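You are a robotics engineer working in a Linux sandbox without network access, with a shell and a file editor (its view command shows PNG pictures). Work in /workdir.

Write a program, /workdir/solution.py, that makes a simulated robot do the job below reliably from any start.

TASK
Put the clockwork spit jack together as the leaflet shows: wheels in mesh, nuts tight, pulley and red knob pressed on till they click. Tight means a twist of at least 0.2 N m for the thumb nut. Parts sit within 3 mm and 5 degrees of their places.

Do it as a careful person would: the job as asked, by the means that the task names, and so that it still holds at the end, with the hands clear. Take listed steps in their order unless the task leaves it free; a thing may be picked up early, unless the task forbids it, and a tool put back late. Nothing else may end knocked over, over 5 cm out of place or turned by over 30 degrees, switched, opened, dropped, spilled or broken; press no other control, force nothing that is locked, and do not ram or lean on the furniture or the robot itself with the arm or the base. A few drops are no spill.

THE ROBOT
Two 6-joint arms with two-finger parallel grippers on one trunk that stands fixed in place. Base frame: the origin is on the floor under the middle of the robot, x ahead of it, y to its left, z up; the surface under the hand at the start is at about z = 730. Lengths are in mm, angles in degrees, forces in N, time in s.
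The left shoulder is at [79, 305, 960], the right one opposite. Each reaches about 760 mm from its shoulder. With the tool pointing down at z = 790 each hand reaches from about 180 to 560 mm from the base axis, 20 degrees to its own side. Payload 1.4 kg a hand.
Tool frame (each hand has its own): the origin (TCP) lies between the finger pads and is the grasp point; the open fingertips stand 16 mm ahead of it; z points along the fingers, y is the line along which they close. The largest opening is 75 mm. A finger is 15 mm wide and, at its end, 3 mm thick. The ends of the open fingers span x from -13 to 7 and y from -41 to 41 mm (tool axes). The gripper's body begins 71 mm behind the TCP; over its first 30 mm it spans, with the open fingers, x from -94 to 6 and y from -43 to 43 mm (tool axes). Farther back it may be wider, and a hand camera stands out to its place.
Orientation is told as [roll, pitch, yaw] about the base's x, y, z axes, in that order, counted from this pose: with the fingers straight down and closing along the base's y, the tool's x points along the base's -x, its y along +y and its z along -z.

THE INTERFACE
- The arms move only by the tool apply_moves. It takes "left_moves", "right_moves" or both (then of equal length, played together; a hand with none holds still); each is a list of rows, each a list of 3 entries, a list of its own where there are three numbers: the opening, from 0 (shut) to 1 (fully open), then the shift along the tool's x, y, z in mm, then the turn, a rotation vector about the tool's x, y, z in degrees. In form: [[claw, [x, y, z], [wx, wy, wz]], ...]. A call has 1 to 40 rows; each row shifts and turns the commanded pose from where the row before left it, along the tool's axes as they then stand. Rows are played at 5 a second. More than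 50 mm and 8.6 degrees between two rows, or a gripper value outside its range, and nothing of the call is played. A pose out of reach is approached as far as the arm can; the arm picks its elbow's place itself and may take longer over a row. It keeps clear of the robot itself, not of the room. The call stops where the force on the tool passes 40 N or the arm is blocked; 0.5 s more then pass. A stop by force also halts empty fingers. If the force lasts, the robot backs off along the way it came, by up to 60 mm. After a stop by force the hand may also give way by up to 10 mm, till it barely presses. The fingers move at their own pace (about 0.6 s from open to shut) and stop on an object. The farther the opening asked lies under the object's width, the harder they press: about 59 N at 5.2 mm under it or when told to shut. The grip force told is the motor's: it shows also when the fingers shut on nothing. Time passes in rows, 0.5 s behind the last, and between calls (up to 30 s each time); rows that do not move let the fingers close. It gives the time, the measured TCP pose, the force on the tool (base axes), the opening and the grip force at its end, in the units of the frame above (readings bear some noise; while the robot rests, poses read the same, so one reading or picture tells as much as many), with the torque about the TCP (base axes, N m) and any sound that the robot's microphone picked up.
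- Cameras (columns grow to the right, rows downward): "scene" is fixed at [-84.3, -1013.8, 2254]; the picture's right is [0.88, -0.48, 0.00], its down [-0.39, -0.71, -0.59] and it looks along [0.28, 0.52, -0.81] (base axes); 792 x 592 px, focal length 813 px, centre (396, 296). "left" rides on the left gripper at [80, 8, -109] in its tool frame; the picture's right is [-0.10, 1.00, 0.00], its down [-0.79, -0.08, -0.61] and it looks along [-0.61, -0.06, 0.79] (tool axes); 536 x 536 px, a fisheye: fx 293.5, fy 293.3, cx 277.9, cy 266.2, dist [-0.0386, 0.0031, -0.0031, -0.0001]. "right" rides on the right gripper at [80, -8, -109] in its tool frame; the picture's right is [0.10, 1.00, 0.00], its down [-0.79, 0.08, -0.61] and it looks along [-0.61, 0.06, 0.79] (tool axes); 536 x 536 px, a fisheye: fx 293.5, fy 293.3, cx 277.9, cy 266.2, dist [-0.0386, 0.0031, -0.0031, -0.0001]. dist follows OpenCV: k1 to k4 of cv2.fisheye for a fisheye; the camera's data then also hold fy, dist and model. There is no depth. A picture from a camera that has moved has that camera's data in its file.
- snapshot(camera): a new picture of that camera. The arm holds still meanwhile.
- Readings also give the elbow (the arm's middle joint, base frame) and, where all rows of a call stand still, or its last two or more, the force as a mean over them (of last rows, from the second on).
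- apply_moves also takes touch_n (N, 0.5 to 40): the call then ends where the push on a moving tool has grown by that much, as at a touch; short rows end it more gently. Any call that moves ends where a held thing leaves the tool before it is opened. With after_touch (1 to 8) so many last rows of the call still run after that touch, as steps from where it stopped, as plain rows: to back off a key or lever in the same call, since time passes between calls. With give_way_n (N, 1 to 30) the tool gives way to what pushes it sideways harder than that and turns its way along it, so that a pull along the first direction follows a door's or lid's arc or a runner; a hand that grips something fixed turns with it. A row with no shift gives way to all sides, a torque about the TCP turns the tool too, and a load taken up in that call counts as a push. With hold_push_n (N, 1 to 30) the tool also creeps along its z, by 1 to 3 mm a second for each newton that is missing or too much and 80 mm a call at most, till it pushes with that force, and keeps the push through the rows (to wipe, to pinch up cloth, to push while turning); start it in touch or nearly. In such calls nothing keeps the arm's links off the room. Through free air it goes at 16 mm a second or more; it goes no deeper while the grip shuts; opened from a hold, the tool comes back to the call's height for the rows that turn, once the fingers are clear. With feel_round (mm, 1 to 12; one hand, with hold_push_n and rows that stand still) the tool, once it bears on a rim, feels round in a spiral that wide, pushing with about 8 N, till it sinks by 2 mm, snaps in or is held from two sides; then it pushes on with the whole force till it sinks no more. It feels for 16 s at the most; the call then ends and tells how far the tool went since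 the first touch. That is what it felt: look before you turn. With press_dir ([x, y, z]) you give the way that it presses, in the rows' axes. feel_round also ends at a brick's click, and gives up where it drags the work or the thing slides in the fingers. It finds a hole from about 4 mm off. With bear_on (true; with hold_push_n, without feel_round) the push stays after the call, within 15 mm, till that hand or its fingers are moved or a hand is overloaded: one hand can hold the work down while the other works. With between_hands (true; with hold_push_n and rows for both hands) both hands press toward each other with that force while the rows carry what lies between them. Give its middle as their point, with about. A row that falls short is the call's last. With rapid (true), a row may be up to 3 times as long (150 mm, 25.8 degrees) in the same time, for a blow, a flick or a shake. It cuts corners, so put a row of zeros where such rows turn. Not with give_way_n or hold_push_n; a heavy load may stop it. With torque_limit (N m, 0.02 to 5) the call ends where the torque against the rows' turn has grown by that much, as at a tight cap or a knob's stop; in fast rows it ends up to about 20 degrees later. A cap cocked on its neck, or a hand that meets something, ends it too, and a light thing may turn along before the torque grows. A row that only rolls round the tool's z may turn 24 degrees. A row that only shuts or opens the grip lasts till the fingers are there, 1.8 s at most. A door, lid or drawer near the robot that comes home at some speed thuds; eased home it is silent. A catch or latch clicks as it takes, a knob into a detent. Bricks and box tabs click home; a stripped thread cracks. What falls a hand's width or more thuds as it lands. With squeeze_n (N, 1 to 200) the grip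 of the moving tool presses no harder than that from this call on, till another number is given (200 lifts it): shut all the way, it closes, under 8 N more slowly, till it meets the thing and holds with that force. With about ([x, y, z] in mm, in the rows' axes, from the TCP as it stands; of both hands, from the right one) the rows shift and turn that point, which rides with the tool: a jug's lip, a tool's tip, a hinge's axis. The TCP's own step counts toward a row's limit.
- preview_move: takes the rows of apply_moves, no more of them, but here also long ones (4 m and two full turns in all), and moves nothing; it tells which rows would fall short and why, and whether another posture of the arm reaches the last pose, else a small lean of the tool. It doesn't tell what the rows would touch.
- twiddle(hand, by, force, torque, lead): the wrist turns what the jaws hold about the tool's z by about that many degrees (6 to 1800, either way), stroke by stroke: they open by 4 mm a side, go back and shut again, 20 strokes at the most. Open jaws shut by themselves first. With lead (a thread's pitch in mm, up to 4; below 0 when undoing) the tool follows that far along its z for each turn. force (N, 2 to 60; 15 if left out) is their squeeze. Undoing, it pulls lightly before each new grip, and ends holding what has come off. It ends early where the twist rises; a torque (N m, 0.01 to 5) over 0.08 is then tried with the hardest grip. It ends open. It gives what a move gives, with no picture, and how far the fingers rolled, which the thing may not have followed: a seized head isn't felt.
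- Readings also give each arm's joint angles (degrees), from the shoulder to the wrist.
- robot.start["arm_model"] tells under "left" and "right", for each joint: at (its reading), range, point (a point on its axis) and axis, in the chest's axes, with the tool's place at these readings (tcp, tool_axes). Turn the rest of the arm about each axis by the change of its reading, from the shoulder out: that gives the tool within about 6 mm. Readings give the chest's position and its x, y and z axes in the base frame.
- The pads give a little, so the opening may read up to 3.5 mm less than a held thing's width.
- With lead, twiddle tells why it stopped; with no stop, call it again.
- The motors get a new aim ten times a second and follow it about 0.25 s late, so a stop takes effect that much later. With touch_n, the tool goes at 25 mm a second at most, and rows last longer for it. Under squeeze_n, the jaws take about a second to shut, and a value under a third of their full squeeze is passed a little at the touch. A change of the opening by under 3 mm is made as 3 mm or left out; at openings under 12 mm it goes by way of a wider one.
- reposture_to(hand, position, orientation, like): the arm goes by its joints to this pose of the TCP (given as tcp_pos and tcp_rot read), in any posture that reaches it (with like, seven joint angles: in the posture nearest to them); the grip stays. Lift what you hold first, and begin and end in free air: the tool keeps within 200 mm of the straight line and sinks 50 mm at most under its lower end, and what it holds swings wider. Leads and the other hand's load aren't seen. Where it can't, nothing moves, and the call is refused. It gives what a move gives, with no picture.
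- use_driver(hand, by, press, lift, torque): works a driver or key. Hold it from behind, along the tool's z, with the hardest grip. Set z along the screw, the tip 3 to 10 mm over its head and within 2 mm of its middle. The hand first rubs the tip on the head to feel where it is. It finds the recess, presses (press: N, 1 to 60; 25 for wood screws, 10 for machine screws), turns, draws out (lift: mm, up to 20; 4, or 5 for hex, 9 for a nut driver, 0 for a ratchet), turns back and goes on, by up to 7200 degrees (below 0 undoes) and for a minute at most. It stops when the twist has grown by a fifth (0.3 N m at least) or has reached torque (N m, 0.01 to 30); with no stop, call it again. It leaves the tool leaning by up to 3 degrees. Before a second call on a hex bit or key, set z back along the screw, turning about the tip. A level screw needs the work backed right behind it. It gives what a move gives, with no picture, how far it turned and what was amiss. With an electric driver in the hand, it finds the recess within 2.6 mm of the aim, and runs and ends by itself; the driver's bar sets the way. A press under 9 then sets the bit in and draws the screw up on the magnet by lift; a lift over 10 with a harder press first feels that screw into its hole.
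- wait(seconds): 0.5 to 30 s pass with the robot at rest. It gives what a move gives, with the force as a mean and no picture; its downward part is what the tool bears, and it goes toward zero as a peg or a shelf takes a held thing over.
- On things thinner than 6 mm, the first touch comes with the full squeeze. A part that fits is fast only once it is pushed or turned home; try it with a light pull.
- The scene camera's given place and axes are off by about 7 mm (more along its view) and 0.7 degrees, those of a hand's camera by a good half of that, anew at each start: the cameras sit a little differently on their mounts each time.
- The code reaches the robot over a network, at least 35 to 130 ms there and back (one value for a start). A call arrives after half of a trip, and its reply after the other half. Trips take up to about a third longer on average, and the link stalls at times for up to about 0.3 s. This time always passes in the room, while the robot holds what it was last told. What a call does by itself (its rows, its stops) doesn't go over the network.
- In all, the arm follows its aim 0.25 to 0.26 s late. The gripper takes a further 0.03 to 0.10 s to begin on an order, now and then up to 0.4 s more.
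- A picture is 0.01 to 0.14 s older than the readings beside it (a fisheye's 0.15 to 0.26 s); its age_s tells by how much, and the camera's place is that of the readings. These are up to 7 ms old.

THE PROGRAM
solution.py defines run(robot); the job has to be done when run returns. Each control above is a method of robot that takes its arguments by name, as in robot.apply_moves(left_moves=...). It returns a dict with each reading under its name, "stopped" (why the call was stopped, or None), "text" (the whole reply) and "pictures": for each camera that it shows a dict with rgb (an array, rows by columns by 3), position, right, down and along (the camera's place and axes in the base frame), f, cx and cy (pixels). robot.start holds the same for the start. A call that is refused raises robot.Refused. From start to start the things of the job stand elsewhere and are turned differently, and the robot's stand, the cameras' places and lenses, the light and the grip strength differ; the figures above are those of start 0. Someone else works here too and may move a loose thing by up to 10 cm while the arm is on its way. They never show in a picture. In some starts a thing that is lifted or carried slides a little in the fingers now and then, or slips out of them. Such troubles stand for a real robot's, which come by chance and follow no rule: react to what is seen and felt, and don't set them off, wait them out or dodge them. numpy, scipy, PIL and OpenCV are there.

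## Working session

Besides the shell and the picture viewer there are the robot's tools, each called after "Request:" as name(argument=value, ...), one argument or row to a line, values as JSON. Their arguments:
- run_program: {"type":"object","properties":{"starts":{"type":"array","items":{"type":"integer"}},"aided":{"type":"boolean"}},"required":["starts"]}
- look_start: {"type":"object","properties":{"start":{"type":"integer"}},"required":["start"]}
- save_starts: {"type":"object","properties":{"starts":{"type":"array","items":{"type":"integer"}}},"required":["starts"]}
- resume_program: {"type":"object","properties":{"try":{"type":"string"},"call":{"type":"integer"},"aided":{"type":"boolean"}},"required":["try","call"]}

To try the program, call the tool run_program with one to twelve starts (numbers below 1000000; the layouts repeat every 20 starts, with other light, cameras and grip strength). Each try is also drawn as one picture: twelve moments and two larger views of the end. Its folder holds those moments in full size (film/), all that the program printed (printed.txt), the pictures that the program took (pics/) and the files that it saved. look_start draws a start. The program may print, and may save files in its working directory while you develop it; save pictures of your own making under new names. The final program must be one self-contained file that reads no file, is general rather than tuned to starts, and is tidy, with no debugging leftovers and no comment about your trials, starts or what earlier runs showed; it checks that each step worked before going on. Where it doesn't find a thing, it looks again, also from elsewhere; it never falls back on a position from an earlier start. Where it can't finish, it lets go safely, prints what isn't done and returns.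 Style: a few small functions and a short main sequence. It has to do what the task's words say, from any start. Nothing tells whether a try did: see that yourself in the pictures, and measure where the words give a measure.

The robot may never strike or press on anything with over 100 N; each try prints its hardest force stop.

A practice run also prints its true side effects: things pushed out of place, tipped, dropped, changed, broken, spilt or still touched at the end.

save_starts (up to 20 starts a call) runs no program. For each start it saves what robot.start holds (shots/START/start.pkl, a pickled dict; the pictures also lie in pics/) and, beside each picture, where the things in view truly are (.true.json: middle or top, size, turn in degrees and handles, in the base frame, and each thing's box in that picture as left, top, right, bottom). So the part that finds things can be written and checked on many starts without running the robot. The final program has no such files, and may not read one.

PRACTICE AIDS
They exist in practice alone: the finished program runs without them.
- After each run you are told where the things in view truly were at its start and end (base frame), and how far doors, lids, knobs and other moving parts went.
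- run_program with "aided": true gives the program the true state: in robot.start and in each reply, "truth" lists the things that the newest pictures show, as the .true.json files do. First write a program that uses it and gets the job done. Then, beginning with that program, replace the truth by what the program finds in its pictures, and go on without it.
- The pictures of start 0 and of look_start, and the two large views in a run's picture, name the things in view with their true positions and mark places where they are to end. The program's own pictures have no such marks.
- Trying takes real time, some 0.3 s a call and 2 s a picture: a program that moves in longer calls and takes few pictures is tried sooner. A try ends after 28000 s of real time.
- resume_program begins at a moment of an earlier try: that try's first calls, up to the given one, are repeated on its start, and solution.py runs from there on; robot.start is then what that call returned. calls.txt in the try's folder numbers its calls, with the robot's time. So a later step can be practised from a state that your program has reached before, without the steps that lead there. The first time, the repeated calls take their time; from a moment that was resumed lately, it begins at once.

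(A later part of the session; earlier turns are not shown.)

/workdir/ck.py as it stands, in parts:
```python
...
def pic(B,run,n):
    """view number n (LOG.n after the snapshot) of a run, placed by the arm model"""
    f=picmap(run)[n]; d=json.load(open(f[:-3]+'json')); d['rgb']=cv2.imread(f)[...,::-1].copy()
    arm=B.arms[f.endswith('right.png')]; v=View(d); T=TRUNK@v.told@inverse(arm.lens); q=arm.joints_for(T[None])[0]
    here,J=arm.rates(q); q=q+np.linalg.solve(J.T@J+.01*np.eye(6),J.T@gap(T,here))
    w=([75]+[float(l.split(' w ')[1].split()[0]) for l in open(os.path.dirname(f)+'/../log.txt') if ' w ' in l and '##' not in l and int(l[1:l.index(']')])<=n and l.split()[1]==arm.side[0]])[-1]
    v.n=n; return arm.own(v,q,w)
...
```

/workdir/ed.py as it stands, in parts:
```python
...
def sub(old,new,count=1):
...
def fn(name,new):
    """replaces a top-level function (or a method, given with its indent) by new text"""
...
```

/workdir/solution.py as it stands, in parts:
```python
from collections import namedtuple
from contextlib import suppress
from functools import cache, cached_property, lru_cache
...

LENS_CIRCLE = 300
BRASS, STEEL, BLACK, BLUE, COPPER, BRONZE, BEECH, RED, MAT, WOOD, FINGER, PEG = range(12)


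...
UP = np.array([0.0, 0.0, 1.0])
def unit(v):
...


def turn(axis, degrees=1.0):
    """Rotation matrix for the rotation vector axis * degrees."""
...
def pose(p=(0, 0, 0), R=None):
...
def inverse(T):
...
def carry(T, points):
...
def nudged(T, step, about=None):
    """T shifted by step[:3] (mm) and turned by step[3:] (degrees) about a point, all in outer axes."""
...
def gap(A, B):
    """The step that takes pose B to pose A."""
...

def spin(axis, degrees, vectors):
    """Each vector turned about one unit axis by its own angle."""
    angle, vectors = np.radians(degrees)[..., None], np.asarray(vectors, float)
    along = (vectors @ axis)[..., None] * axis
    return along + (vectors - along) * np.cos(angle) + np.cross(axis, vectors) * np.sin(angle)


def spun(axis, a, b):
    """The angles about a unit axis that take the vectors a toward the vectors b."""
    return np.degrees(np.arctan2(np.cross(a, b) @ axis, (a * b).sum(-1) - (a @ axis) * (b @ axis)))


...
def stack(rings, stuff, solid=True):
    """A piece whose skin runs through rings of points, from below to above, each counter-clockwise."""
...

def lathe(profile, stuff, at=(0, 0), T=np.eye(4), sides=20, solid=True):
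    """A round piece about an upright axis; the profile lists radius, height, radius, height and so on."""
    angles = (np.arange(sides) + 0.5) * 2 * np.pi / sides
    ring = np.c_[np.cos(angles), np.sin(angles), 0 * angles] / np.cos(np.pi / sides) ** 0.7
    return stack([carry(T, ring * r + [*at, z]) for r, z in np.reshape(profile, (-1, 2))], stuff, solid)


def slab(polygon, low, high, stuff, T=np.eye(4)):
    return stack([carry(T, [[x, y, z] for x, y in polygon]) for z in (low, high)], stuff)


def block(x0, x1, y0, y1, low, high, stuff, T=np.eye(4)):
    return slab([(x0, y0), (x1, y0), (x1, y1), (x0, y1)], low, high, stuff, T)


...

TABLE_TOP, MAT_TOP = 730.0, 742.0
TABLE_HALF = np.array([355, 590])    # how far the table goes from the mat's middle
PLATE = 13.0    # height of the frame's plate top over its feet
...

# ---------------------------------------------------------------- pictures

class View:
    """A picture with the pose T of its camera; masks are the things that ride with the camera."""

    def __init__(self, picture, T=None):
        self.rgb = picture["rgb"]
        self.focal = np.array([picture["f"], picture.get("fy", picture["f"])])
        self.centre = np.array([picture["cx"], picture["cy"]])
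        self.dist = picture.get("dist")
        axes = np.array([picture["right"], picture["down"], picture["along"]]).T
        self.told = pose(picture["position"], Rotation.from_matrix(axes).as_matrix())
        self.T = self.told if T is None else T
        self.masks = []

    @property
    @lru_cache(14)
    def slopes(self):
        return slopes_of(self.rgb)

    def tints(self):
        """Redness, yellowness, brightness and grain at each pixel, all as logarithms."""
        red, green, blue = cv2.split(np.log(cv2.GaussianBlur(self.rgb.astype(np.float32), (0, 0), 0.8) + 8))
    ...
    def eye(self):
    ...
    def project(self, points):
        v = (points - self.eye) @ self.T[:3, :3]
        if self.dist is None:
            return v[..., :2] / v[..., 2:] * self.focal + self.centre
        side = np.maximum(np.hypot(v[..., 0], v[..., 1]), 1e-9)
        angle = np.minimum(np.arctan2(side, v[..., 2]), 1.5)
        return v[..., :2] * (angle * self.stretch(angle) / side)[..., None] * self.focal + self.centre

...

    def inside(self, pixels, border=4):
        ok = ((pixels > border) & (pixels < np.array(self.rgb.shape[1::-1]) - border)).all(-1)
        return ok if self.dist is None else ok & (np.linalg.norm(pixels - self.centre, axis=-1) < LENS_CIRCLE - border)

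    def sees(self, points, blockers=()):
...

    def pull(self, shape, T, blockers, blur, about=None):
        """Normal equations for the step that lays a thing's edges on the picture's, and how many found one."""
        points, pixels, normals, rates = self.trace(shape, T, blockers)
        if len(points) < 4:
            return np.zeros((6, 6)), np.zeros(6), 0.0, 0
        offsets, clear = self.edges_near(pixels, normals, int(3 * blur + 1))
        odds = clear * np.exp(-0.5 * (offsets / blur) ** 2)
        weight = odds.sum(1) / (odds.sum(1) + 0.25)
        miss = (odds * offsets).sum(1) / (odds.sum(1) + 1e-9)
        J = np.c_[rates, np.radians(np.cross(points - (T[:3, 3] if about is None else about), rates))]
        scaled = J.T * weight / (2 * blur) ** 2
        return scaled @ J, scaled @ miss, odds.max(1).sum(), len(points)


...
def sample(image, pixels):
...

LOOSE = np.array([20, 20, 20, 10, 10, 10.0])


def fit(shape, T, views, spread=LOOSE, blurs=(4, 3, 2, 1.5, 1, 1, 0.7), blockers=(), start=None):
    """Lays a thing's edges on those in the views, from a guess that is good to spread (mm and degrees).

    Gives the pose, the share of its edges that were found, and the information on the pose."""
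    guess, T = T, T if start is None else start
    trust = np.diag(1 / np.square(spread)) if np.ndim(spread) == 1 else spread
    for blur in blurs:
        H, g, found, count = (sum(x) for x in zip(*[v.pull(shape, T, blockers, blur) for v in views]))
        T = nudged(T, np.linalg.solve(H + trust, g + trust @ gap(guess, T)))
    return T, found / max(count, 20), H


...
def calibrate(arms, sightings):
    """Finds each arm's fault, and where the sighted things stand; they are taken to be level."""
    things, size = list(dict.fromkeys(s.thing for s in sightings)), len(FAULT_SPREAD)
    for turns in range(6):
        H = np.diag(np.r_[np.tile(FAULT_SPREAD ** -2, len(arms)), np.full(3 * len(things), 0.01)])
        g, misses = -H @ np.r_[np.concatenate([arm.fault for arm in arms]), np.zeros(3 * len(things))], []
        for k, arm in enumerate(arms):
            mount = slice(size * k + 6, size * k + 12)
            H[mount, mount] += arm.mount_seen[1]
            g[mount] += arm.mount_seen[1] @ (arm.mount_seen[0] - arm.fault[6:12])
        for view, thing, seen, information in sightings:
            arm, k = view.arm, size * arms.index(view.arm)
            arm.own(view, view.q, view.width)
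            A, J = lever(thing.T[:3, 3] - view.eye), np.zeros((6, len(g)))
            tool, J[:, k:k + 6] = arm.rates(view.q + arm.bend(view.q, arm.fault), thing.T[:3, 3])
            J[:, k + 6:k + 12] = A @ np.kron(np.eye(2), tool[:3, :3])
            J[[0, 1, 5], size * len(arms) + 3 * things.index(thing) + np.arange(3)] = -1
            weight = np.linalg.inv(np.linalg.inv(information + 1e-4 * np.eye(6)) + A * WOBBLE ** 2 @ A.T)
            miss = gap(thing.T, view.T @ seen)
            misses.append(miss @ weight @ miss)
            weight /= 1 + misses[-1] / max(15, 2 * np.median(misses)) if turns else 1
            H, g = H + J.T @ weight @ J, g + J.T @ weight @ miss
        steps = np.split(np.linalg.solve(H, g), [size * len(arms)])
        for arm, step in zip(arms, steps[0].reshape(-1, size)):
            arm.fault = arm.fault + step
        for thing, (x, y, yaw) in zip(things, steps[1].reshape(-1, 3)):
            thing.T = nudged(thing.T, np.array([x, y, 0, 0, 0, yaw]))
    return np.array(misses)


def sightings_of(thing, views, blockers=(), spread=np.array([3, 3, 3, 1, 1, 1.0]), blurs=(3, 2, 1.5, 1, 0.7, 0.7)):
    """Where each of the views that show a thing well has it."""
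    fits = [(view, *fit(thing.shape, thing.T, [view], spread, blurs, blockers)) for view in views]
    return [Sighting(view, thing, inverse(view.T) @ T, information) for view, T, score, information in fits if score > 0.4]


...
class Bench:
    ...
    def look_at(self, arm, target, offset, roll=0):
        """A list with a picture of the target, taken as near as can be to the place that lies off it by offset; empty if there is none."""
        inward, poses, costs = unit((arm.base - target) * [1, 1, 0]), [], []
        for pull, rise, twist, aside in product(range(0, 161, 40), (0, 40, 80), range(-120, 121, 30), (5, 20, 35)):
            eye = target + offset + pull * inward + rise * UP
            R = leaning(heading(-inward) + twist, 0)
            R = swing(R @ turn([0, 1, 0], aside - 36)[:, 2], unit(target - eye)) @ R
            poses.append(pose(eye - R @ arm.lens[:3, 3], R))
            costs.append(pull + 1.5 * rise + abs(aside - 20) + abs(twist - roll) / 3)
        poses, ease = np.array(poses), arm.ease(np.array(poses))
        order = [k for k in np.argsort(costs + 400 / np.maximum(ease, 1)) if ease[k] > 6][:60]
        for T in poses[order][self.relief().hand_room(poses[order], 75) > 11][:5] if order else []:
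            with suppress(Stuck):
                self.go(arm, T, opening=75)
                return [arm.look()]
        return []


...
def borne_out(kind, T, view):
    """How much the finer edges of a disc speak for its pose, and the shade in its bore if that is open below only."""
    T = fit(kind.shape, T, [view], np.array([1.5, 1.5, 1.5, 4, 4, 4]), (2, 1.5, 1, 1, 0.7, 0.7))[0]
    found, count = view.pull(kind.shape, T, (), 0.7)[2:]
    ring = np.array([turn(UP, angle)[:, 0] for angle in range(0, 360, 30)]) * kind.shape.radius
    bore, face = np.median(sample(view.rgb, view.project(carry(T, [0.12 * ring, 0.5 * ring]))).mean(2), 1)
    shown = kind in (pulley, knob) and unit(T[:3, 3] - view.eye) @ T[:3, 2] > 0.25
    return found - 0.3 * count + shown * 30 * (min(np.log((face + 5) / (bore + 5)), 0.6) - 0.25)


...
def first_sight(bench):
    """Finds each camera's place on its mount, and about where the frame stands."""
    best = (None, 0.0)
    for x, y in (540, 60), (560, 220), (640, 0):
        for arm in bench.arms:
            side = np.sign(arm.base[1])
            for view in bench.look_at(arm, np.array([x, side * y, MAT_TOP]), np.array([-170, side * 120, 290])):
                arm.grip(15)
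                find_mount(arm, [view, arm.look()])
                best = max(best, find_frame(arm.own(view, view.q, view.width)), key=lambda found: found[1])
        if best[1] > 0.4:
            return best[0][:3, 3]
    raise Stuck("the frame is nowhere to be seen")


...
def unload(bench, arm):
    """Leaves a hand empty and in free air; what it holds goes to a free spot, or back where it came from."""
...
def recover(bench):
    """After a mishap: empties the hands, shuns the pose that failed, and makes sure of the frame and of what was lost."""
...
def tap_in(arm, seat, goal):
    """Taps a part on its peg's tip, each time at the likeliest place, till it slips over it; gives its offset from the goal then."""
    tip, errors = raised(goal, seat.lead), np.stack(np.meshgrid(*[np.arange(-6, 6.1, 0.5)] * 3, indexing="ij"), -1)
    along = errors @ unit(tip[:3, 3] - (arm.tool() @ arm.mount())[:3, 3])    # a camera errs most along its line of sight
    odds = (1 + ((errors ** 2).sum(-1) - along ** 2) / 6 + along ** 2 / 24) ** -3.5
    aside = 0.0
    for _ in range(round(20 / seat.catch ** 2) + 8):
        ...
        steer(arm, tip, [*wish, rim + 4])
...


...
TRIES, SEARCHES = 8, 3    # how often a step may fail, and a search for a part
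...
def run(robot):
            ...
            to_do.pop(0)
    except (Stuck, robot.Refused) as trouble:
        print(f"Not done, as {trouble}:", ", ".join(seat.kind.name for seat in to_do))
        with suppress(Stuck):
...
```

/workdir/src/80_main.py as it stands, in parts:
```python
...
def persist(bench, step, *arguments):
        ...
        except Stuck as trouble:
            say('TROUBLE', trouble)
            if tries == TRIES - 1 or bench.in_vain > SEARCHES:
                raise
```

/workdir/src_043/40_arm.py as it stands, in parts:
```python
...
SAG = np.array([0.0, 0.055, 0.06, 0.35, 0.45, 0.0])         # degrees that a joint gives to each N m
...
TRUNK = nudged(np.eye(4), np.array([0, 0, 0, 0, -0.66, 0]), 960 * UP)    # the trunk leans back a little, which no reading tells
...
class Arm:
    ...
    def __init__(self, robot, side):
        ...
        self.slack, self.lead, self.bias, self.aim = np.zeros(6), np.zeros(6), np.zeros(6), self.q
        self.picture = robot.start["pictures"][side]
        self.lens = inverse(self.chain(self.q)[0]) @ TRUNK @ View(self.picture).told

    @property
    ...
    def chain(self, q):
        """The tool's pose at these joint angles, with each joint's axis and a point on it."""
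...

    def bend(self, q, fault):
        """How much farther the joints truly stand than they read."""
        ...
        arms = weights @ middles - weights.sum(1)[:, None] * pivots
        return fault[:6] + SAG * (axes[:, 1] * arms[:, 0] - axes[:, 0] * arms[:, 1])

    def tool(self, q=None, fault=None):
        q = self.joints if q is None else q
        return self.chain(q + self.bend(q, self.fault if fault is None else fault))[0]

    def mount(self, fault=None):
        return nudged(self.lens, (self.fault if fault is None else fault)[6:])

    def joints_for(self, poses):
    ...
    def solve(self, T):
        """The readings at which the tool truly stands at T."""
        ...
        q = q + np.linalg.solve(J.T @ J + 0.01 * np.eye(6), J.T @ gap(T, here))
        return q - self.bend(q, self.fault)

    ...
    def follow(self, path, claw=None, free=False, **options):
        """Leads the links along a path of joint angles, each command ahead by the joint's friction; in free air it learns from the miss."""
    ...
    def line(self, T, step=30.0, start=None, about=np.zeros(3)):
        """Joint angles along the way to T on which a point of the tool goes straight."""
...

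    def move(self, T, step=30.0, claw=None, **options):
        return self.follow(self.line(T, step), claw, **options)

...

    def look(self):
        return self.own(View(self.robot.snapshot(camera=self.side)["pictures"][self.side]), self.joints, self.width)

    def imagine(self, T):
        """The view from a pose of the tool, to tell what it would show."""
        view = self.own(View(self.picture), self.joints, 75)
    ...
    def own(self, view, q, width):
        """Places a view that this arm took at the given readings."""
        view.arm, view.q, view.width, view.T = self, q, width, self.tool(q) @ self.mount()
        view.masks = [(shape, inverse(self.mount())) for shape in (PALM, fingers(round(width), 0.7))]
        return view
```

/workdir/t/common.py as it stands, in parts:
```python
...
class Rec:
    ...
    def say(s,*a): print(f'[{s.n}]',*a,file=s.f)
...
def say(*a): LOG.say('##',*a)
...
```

```bash
cd /workdir && cat > _e.py <<'E'
from ed import *
fn('    imagine','')
sub('''    def look(self):
        return self.own(View(self.robot.snapshot(camera=self.side)["pictures"][self.side]), self.joints, self.width)


''','''    def look(self):
        return self.own(View(self.robot.snapshot(camera=self.side)["pictures"][self.side]), self.joints, self.width)

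''')
sub('''        self.picture = robot.start["pictures"][side]
        self.lens = inverse(self.chain(self.q)[0]) @ TRUNK @ View(self.picture).told
''','''        self.lens = inverse(self.chain(self.q)[0]) @ TRUNK @ View(robot.start["pictures"][side]).T
        self.mount_seen, self.white = None, None    # what the fingers tell of the camera's place, and the mat's tints in its pictures
''')
sub('''    """A picture with the pose T of its camera; masks are the things that ride with the camera."""

    def __init__(self, picture, T=None):
        self.rgb = picture["rgb"]
        self.focal = np.array([picture["f"], picture.get("fy", picture["f"])])
        self.centre = np.array([picture["cx"], picture["cy"]])
        self.dist = picture.get("dist")
        axes = np.array([picture["right"], picture["down"], picture["along"]]).T
        self.told = pose(picture["position"], Rotation.from_matrix(axes).as_matrix())
        self.T = self.told if T is None else T
        self.masks = []
''','''    """A fisheye picture with the pose T of its camera; masks are the things that ride with the camera."""

    def __init__(self, picture):
        self.rgb, self.dist = picture["rgb"], picture["dist"]
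        self.focal, self.centre = np.array([picture["f"], picture["fy"]]), np.array([picture["cx"], picture["cy"]])
        axes = np.array([picture["right"], picture["down"], picture["along"]]).T
        self.T = pose(picture["position"], Rotation.from_matrix(axes).as_matrix())
        self.arm, self.q, self.width, self.masks = None, None, None, []
''')
sub('''        if self.dist is None:
            return v[..., :2] / v[..., 2:] * self.focal + self.centre
''','')
sub('''        if self.dist is None:
            return unit(np.concatenate([flat, np.ones_like(flat[..., :1])], -1)) @ self.T[:3, :3].T
''','')
sub('''    def inside(self, pixels, border=4):
        ok = ((pixels > border) & (pixels < np.array(self.rgb.shape[1::-1]) - border)).all(-1)
        return ok if self.dist is None else ok & (np.linalg.norm(pixels - self.centre, axis=-1) < LENS_CIRCLE - border)
''','''    def inside(self, pixels):
        ok = ((pixels > BORDER) & (pixels < np.array(self.rgb.shape[1::-1]) - BORDER)).all(-1)
        return ok & (np.linalg.norm(pixels - self.centre, axis=-1) < LENS_CIRCLE - BORDER)
''')
sub('''LENS_CIRCLE = 300
''','')
sub('''# ---------------------------------------------------------------- pictures

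''','''# ---------------------------------------------------------------- pictures

LENS_CIRCLE, BORDER = 300, 4    # pixels: the radius of what the lens covers, and a margin along its rim


''')
sub('''BRASS, STEEL, BLACK, BLUE, COPPER, BRONZE, BEECH, RED, MAT, WOOD, FINGER, PEG = range(12)
''','')
sub('''TABLE_TOP, MAT_TOP = 730.0, 742.0
''','''# ---------------------------------------------------------------- the jack, the mat and the hand

BRASS, STEEL, BLACK, BLUE, COPPER, BRONZE, BEECH, RED, MAT, WOOD, FINGER, PEG = range(12)    # stuffs
TABLE_TOP, MAT_TOP = 730.0, 742.0
''')
sub('def pull(self, shape, T, blockers, blur, about=None):','def pull(self, shape, T, blockers, blur):')
sub('points - (T[:3, 3] if about is None else about), rates','points - T[:3, 3], rates')
sub('''LOOSE = np.array([20, 20, 20, 10, 10, 10.0])


def fit(shape, T, views, spread=LOOSE, blurs=(4, 3, 2, 1.5, 1, 1, 0.7), blockers=(), start=None):''','''def fit(shape, guess, views, spread, blurs=(4, 3, 2, 1.5, 1, 1, 0.7), blockers=()):''')
sub('''    guess, T = T, T if start is None else start
    trust = np.diag(1 / np.square(spread)) if np.ndim(spread) == 1 else spread
''','''    T, trust = guess, np.diag(1 / np.square(spread)) if np.ndim(spread) == 1 else spread
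''')
sub('''from a guess that is good to spread (mm and degrees).

    Gives''','''from a guess that is good to spread (mm and degrees, or an information matrix).

    Gives''')
sub('def lathe(profile, stuff, at=(0, 0), T=np.eye(4), sides=20, solid=True):','def lathe(profile, stuff, at=(0, 0), sides=20, solid=True):')
sub('''    ring = np.c_[np.cos(angles), np.sin(angles), 0 * angles] / np.cos(np.pi / sides) ** 0.7
    return stack([carry(T, ring * r + [*at, z]) for r, z''','''    circle = np.c_[np.cos(angles), np.sin(angles), 0 * angles] / np.cos(np.pi / sides) ** 0.7
    return stack([circle * r + [*at, z] for r, z''')
sub('''def slab(polygon, low, high, stuff, T=np.eye(4)):
    return stack([carry(T, [[x, y, z] for x, y in polygon]) for z in (low, high)], stuff)''','''def slab(polygon, low, high, stuff):
    return stack([[[x, y, z] for x, y in polygon] for z in (low, high)], stuff)''')
sub('def block(x0, x1, y0, y1, low, high, stuff, T=np.eye(4)):','def block(x0, x1, y0, y1, low, high, stuff):')
sub('(x0, y1)], low, high, stuff, T)','(x0, y1)], low, high, stuff)')
sub('''            mount = slice(size * k + 6, size * k + 12)
            H[mount, mount] += arm.mount_seen[1]
            g[mount] += ''','''            camera = slice(size * k + 6, size * k + 12)
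            H[camera, camera] += arm.mount_seen[1]
            g[camera] += ''')
sub('''    return np.array(misses)
''','')
sub('for turns in range(6):','for step_number in range(6):')
sub('if turns else 1','if step_number else 1')
sub('''def sightings_of(thing, views, blockers=(), spread=np.array([3, 3, 3, 1, 1, 1.0]), blurs=(3, 2, 1.5, 1, 0.7, 0.7)):''','def sightings_of(thing, views, blockers=()):')
sub('[view], spread, blurs, blockers)) for view in views]','[view], np.array([3, 3, 3, 1, 1, 1]), (3, 2, 1.5, 1, 0.7, 0.7), blockers)) for view in views]')
sub('''    ring = np.array([turn(UP, angle)[:, 0] for angle in range(0, 360, 30)]) * kind.shape.radius
    bore, face = np.median(sample(view.rgb, view.project(carry(T, [0.12 * ring, 0.5 * ring]))).mean(2), 1)''','''    rim = np.array([turn(UP, angle)[:, 0] for angle in range(0, 360, 30)]) * kind.shape.radius
    bore, face = np.median(sample(view.rgb, view.project(carry(T, [0.12 * rim, 0.5 * rim]))).mean(2), 1)''')
sub('def spin(axis, degrees, vectors):','def swivel(axis, degrees, vectors):')
sub('def spun(axis, a, b):','def angle_about(axis, a, b):')
import re
s=open('src/40_arm.py').read(); s=re.sub(r'\bspin\(','swivel(',s); s=re.sub(r'\bspun\(','angle_about(',s); open('src/40_arm.py','w').write(s)
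sub('''    def bend(self, q, fault):''','''    def bend(self, q):''')
sub('return fault[:6] + SAG','return self.fault[:6] + SAG')
sub('''    def tool(self, q=None, fault=None):
        q = self.joints if q is None else q
        return self.chain(q + self.bend(q, self.fault if fault is None else fault))[0]

    def mount(self, fault=None):
        return nudged(self.lens, (self.fault if fault is None else fault)[6:])
''','''    def tool(self, q=None):
        """The tool's true pose, now or at other readings."""
        q = self.joints if q is None else q
        return self.chain(q + self.bend(q))[0]

    def camera(self):
        """The camera's true pose in the tool's axes."""
        return nudged(self.lens, self.fault[6:])
''')
sub('q - self.bend(q, self.fault)','q - self.bend(q)')
sub('arm.bend(view.q, arm.fault)','arm.bend(view.q)')
sub('self.tool(q) @ self.mount()','self.tool(q) @ self.camera()')
sub('inverse(self.mount())','inverse(self.camera())')
sub('arm.tool() @ arm.mount()','arm.tool() @ arm.camera()')
fn('    line','''    def line(self, T, step=30.0, start=None):
        """Joint angles along the straight way to T."""
        here = self.tool() if start is None else start
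        way = gap(T, here)
        count = int(max(np.linalg.norm(way[:3]), 5 * np.linalg.norm(way[3:])) / step) + 1
        return [self.solve(nudged(here, way * k / count)) for k in range(1, count + 1)]
''')
sub('''    def move(self, T, step=30.0, claw=None, **options):
        return self.follow(self.line(T, step), claw, **options)''','''    def move(self, T, step, **options):
        return self.follow(self.line(T, step), **options)''')
sub('''            say('TROUBLE', trouble)
            if tries == TRIES - 1 or bench.in_vain > SEARCHES:
                raise
''','''            say('TROUBLE', trouble)
            if tries == TRIES - 1 or bench.in_vain > SEARCHES:
                raise
            print(f"Trying again, as {trouble}.")
''')
sub('''    except (Stuck, robot.Refused) as trouble:
''','''    except Exception as trouble:
        say('CRASH', traceback.format_exc())
''')
sub('''        with suppress(Stuck):
            recover(bench)
    for arm in bench.arms:
        with suppress(Stuck):
''','''        for arm in bench.arms:
            with suppress(Stuck, robot.Refused):
                unload(bench, arm)
    for arm in bench.arms:
        with suppress(Stuck, robot.Refused):
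''')
sub('''from collections import namedtuple
''','''"""Puts the clockwork spit jack together.

The hand cameras and the arms are calibrated on the jack's frame and the mat, and the parts are found by matching models of them to the
pictures. The frame is carried within reach of both hands. Then each part in the leaflet's order is taken up, measured in the fingers, felt
onto its peg, made fast and looked at. Lengths are in mm, angles in degrees, and poses are 4 x 4 matrices.
"""
from collections import namedtuple
''')
E
python3 _e.py; sed -i 's/    for a in o.arms: a.picture=.*/    pass/' t/common.py; sed -i 's/T=TRUNK@v.told@/T=TRUNK@v.T@/' ck.py; python3 build.py && python3 lint.py; awk 'length>140{print FILENAME":"FNR": "$0}' src/* | grep -vE ":\s+(say|snap)\(" ; grep -n "told\|\.mount()\|\.picture" *.py t/*.py | grep -v solution.py | cut -c1-140
```

```text
lines 2050 longest [155, 158, 159, 163, 174] over 140: 27 longest fn [(22, 'unload'), (24, 'get_bearings'), (24, 'tap_in'), (26, 'route'), (27, 'calibrate'), (30, 'screw_down')]
src/25_models.py:14: PEGS = [(-97.7, -267.1, 6), (-97.7, -208.5, 6), (-97.7, -151, 6), (-29.4, -321.6, 9.5), (-96.7, 159.7, 7), (-96.7, 217.7, 7), (-96.7, 279.9, 13),
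src/25_models.py:17: MAT_SHAPE = Shape(rounded(block(-124.2, 124.2, -440, 440, -10, -0.2, MAT)), *[unseen(block(12, 70, y - 6, y + 6, 0, 12, PEG)) for y in (-393, -236)],
src/25_models.py:19: LEAFLET = Shape(stack([[[x, y, z] for x, y in [(front, -500), (300, -500), (300, 500), (front, 500)]] for front, z in ((160, 0), (250, 300))], MAT))
src/25_models.py:28:     return [lathe([root, low, root, high], BRASS, sides=28), hole(inner, high), unseen(lathe([tip, low + 1, tip, high - 1], BRASS, solid=False))]
src/25_models.py:44: PILLAR = Shape(lathe([7.9, 0, 7.9, 5, 6.3, 7, 6.3, 14, 7.6, 28, 6.3, 42, 6.3, 49, 7.9, 51, 7.9, 56], STEEL), hole(3.3, 56), hole(3.3, 0, facing=-1))
src/25_models.py:51: PAWL = Shape(lathe([6, 0, 6, 9], STEEL), slab([(4, -4), (22.3, -1.5), (22.3, 1.5), (4, 4)], 0, 9, STEEL), hole(2.9, 9), hole(2.9, 0, facing=-1))
src/25_models.py:54: BELL = Shape(lathe([24.7, 0, 24.2, 5, 22.7, 10, 19, 15, 12.5, 18.5, 7.9, 19.6], BRONZE, sides=28), lathe([7.9, 19.6, 7.9, 30.4], BRONZE), hole(3.1, 30.4))
src/27_kinds.py:40:         for (rank, hold), pitch, pad in product(enumerate(self.holds), range(-140, 141, 10) if self.weight < 3 else range(-20, 61, 10), PAD_POINTS):
src/27_kinds.py:59: fly = Kind("fly", FLY, 0.5, [Hold(43, 55, 12.4, 43.5, (0, 180)), Hold(43, 55, 42.4, 0, (90, 270)), Hold(8, 30, 12.4, 0, ROUND[::2])], (0, 180))
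src/27_kinds.py:61: bridge = Kind("bridge", BRIDGE, 3.0, [Hold(0, 4.9, 37.3, -12, (0, 180), (-22, 0.2)), Hold(4.9, 26.2, 9.6, 5, (80, 90, 100, 260, 270, 280), BELL_POST, 3)], [0])
src/27_kinds.py:64: pawl = Kind("pawl", PAWL, 0.1, [Hold(0, 9, 12, 0, (0, 180, 20, 200, -20, 160, 40, 220)), Hold(0, 9, 28.3, 0, (90, 270), (8.1, 0), 2)], [0], lean=15)
src/27_kinds.py:65: key = Kind("key", KEY, 0.3, [Hold(25, 38, 4.6, 25, (0, 180)), Hold(0, 20, 12.4, 0, (0, 90, 180, 270)), Hold(26, 36, 44.8, 0, (90, 270))], (0, 180))
src/57_find.py:68:     return np.array(standing + [swing(UP, way) @ turn(UP, yaw) for way in ways for yaw in range(0, period, 20 if period > 30 else 10)], np.float32)
src/57_find.py:73:     """From each of the SIGHTS: points on the part's edges and their directions, points on its faces and their stuffs, and what each counts."""
src/57_find.py:98:         if any(shape.cast(T, centre, -UP[None])[0][0] < np.inf for shape, T in blockers):    # on top of them, what they don't explain counts
src/57_find.py:120:         return np.clip(cells, 0, 2 * (HALF - SHIFT) - 1).astype(int), (np.round(np.arctan2(along[..., 1], along[..., 0]) * 8 / np.pi) % 8).astype(int)
src/57_find.py:173:         merits = {view: merit * min(1, 0.5 + angle_between(view.eye - point, chosen[-1].eye - point) / 60) for view, merit in merits.items() if view not in chosen}
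src/60_bench.py:155:                 stops += [arm.solve(T) for T in between + over[1:]] + (arm.line(goal, start=over[1]) if over[1][2, 3] > goal[2, 3] + 1 else [])
src/62_look.py:5: ROUND_FRAME = [((-120, 120, 250), -60), ((-220, 0, 200), 0), ((-100, -60, 260), 60), ((-40, 200, 230), 60), ((-200, 150, 330), -30), ((-60, 40, 240), -90)]
src/62_look.py:63:     merit, T = recognise(thing.kind, R, thing.middle, [carry(thing.T, thing.shape.corners)[:, 2].min()], views, bench.bodies_near(thing.middle, thing))
src/62_look.py:130:                     views += bench.look_at(arm, carry(bench.mat.T, [x, side * y, 0]), np.array([-60 if aside * x > 0 else 20, side * aside, 215]))
src/62_look.py:167:     fits = [fit(kind.shape, T, views, np.array([6, 6, 6, 3, 3, 4]), (6, 4, 3, 2, 1.5, 1, 1)) for _, T in sorted(tried, key=lambda pair: -pair[0])[:5]]
src/65_plan.py:24:         cost[ok] = np.where(room >= least, (12 / ease) ** 2 + 2 / np.maximum(room, 1) + 3 * np.maximum(1 - room, 0) + aslant + 8 * tool[:, 2, 1] ** 2, np.inf)
src/65_plan.py:68:     return [floor[np.linalg.norm((floor[:, :2] - [330, y]) * [1, 0.6], axis=1).argmin()] for floor in floors if len(floor) for y in (280, -280)]
src/65_plan.py:75:     return [spot for spot in spots if relief.room(pose(spot + UP)[None], foot)[0] > 0 > relief.room(pose(spot - UP)[None], np.zeros((1, 3)))[0]]
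src/65_plan.py:86:         puts, takes = [leaving(bench, relief, kind, stop) for stop in stages], [taking(bench, relief, kind, stop.poses[stop.extra == stop.extra.min()])[0] for stop in stages]
src/80_main.py:16:             beside = taking(bench, Relief([bench.mat, Thing(whole_jack(), site), *bench.loose]), thing.kind, thing.T @ thing.kind.twins)[0].min()
_e.py:11:sub('''        self.picture = robot.start["pictures"][side]
_e.py:12:        self.lens = inverse(self.chain(self.q)[0]) @ TRUNK @ View(self.picture).told
_e.py:24:        self.told = pose(picture["position"], Rotation.from_matrix(axes).as_matrix())
_e.py:25:        self.T = self.told if T is None else T
_e.py:128:sub('self.tool(q) @ self.mount()','self.tool(q) @ self.camera()')
_e.py:129:sub('inverse(self.mount())','inverse(self.camera())')
_e.py:130:sub('arm.tool() @ arm.mount()','arm.tool() @ arm.camera()')
_t2.py:13:        a=A[side]; k=sides.index(side); a.fault=D['fault'][side]; q=ss[0][1]; qb=q+a.bend(q,a.fault); C=a.tool(q)@a.mount(); eye=C
_t3.py:13:        a=A[side]; k=sides.index(side); a.fault=D['fault'][side]; q=ss[0][1]; qb=q+a.bend(q,a.fault); C=a.tool(q)@a.mount(); eye=C
_t4.py:13:        a=A[side]; k=sides.index(side); a.fault=D['fault'][side]; q=ss[0][1]; qb=q+a.bend(q,a.fault); C=a.tool(q)@a.mount(); eye=C
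t/e2.py:8:    for a in B.arms: a.picture=LOG.start['pictures'].get(a.side) if LOG.start.get('pictures') else None; a.picture=pickle.load(ope
```

```bash
cd /workdir; ls; wc -l src/*; awk 'length>140{print FILENAME":"FNR": "$0}' src/* | grep -vE ":\s+(say|snap)\("
```

```text
_e.py
_o.txt
_s.py
_t.py
_t2.py
_t3.py
_t4.py
al.py
ba.py
base.py
build.py
ck.py
dev.py
dry.py
ed.py
errm.py
flips.py
ghost.py
kin.py
l.sh
lint.py
m_frame.py
m_grip.py
m_grip2.py
m_parts.py
meas.py
mont.py
mv.py
pics
runs
sheet.py
shots
solution.py
src
src_043
st.py
start0
summ.py
t
tr.sh
tru.py
v
    16 src/05_head.py
    99 src/10_geometry.py
   122 src/20_shapes.py
    71 src/25_models.py
    77 src/27_kinds.py
   104 src/30_views.py
   218 src/40_arm.py
    23 src/50_fit.py
    97 src/55_calib.py
   174 src/57_find.py
   215 src/60_bench.py
   246 src/62_look.py
   109 src/65_plan.py
   156 src/70_handle.py
   229 src/75_seat.py
    77 src/80_main.py
    17 src/90_run.py
  2050 total
src/25_models.py:14: PEGS = [(-97.7, -267.1, 6), (-97.7, -208.5, 6), (-97.7, -151, 6), (-29.4, -321.6, 9.5), (-96.7, 159.7, 7), (-96.7, 217.7, 7), (-96.7, 279.9, 13),
src/25_models.py:17: MAT_SHAPE = Shape(rounded(block(-124.2, 124.2, -440, 440, -10, -0.2, MAT)), *[unseen(block(12, 70, y - 6, y + 6, 0, 12, PEG)) for y in (-393, -236)],
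src/25_models.py:19: LEAFLET = Shape(stack([[[x, y, z] for x, y in [(front, -500), (300, -500), (300, 500), (front, 500)]] for front, z in ((160, 0), (250, 300))], MAT))
src/25_models.py:28:     return [lathe([root, low, root, high], BRASS, sides=28), hole(inner, high), unseen(lathe([tip, low + 1, tip, high - 1], BRASS, solid=False))]
src/25_models.py:44: PILLAR = Shape(lathe([7.9, 0, 7.9, 5, 6.3, 7, 6.3, 14, 7.6, 28, 6.3, 42, 6.3, 49, 7.9, 51, 7.9, 56], STEEL), hole(3.3, 56), hole(3.3, 0, facing=-1))
src/25_models.py:51: PAWL = Shape(lathe([6, 0, 6, 9], STEEL), slab([(4, -4), (22.3, -1.5), (22.3, 1.5), (4, 4)], 0, 9, STEEL), hole(2.9, 9), hole(2.9, 0, facing=-1))
src/25_models.py:54: BELL = Shape(lathe([24.7, 0, 24.2, 5, 22.7, 10, 19, 15, 12.5, 18.5, 7.9, 19.6], BRONZE, sides=28), lathe([7.9, 19.6, 7.9, 30.4], BRONZE), hole(3.1, 30.4))
src/27_kinds.py:40:         for (rank, hold), pitch, pad in product(enumerate(self.holds), range(-140, 141, 10) if self.weight < 3 else range(-20, 61, 10), PAD_POINTS):
src/27_kinds.py:59: fly = Kind("fly", FLY, 0.5, [Hold(43, 55, 12.4, 43.5, (0, 180)), Hold(43, 55, 42.4, 0, (90, 270)), Hold(8, 30, 12.4, 0, ROUND[::2])], (0, 180))
src/27_kinds.py:61: bridge = Kind("bridge", BRIDGE, 3.0, [Hold(0, 4.9, 37.3, -12, (0, 180), (-22, 0.2)), Hold(4.9, 26.2, 9.6, 5, (80, 90, 100, 260, 270, 280), BELL_POST, 3)], [0])
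src/27_kinds.py:64: pawl = Kind("pawl", PAWL, 0.1, [Hold(0, 9, 12, 0, (0, 180, 20, 200, -20, 160, 40, 220)), Hold(0, 9, 28.3, 0, (90, 270), (8.1, 0), 2)], [0], lean=15)
src/27_kinds.py:65: key = Kind("key", KEY, 0.3, [Hold(25, 38, 4.6, 25, (0, 180)), Hold(0, 20, 12.4, 0, (0, 90, 180, 270)), Hold(26, 36, 44.8, 0, (90, 270))], (0, 180))
src/57_find.py:68:     return np.array(standing + [swing(UP, way) @ turn(UP, yaw) for way in ways for yaw in range(0, period, 20 if period > 30 else 10)], np.float32)
src/57_find.py:73:     """From each of the SIGHTS: points on the part's edges and their directions, points on its faces and their stuffs, and what each counts."""
src/57_find.py:98:         if any(shape.cast(T, centre, -UP[None])[0][0] < np.inf for shape, T in blockers):    # on top of them, what they don't explain counts
src/57_find.py:120:         return np.clip(cells, 0, 2 * (HALF - SHIFT) - 1).astype(int), (np.round(np.arctan2(along[..., 1], along[..., 0]) * 8 / np.pi) % 8).astype(int)
src/57_find.py:173:         merits = {view: merit * min(1, 0.5 + angle_between(view.eye - point, chosen[-1].eye - point) / 60) for view, merit in merits.items() if view not in chosen}
src/60_bench.py:155:                 stops += [arm.solve(T) for T in between + over[1:]] + (arm.line(goal, start=over[1]) if over[1][2, 3] > goal[2, 3] + 1 else [])
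src/62_look.py:5: ROUND_FRAME = [((-120, 120, 250), -60), ((-220, 0, 200), 0), ((-100, -60, 260), 60), ((-40, 200, 230), 60), ((-200, 150, 330), -30), ((-60, 40, 240), -90)]
src/62_look.py:63:     merit, T = recognise(thing.kind, R, thing.middle, [carry(thing.T, thing.shape.corners)[:, 2].min()], views, bench.bodies_near(thing.middle, thing))
src/62_look.py:130:                     views += bench.look_at(arm, carry(bench.mat.T, [x, side * y, 0]), np.array([-60 if aside * x > 0 else 20, side * aside, 215]))
src/62_look.py:167:     fits = [fit(kind.shape, T, views, np.array([6, 6, 6, 3, 3, 4]), (6, 4, 3, 2, 1.5, 1, 1)) for _, T in sorted(tried, key=lambda pair: -pair[0])[:5]]
src/65_plan.py:24:         cost[ok] = np.where(room >= least, (12 / ease) ** 2 + 2 / np.maximum(room, 1) + 3 * np.maximum(1 - room, 0) + aslant + 8 * tool[:, 2, 1] ** 2, np.inf)
src/65_plan.py:68:     return [floor[np.linalg.norm((floor[:, :2] - [330, y]) * [1, 0.6], axis=1).argmin()] for floor in floors if len(floor) for y in (280, -280)]
src/65_plan.py:75:     return [spot for spot in spots if relief.room(pose(spot + UP)[None], foot)[0] > 0 > relief.room(pose(spot - UP)[None], np.zeros((1, 3)))[0]]
src/65_plan.py:86:         puts, takes = [leaving(bench, relief, kind, stop) for stop in stages], [taking(bench, relief, kind, stop.poses[stop.extra == stop.extra.min()])[0] for stop in stages]
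src/80_main.py:16:             beside = taking(bench, Relief([bench.mat, Thing(whole_jack(), site), *bench.loose]), thing.kind, thing.T @ thing.kind.twins)[0].min()
```

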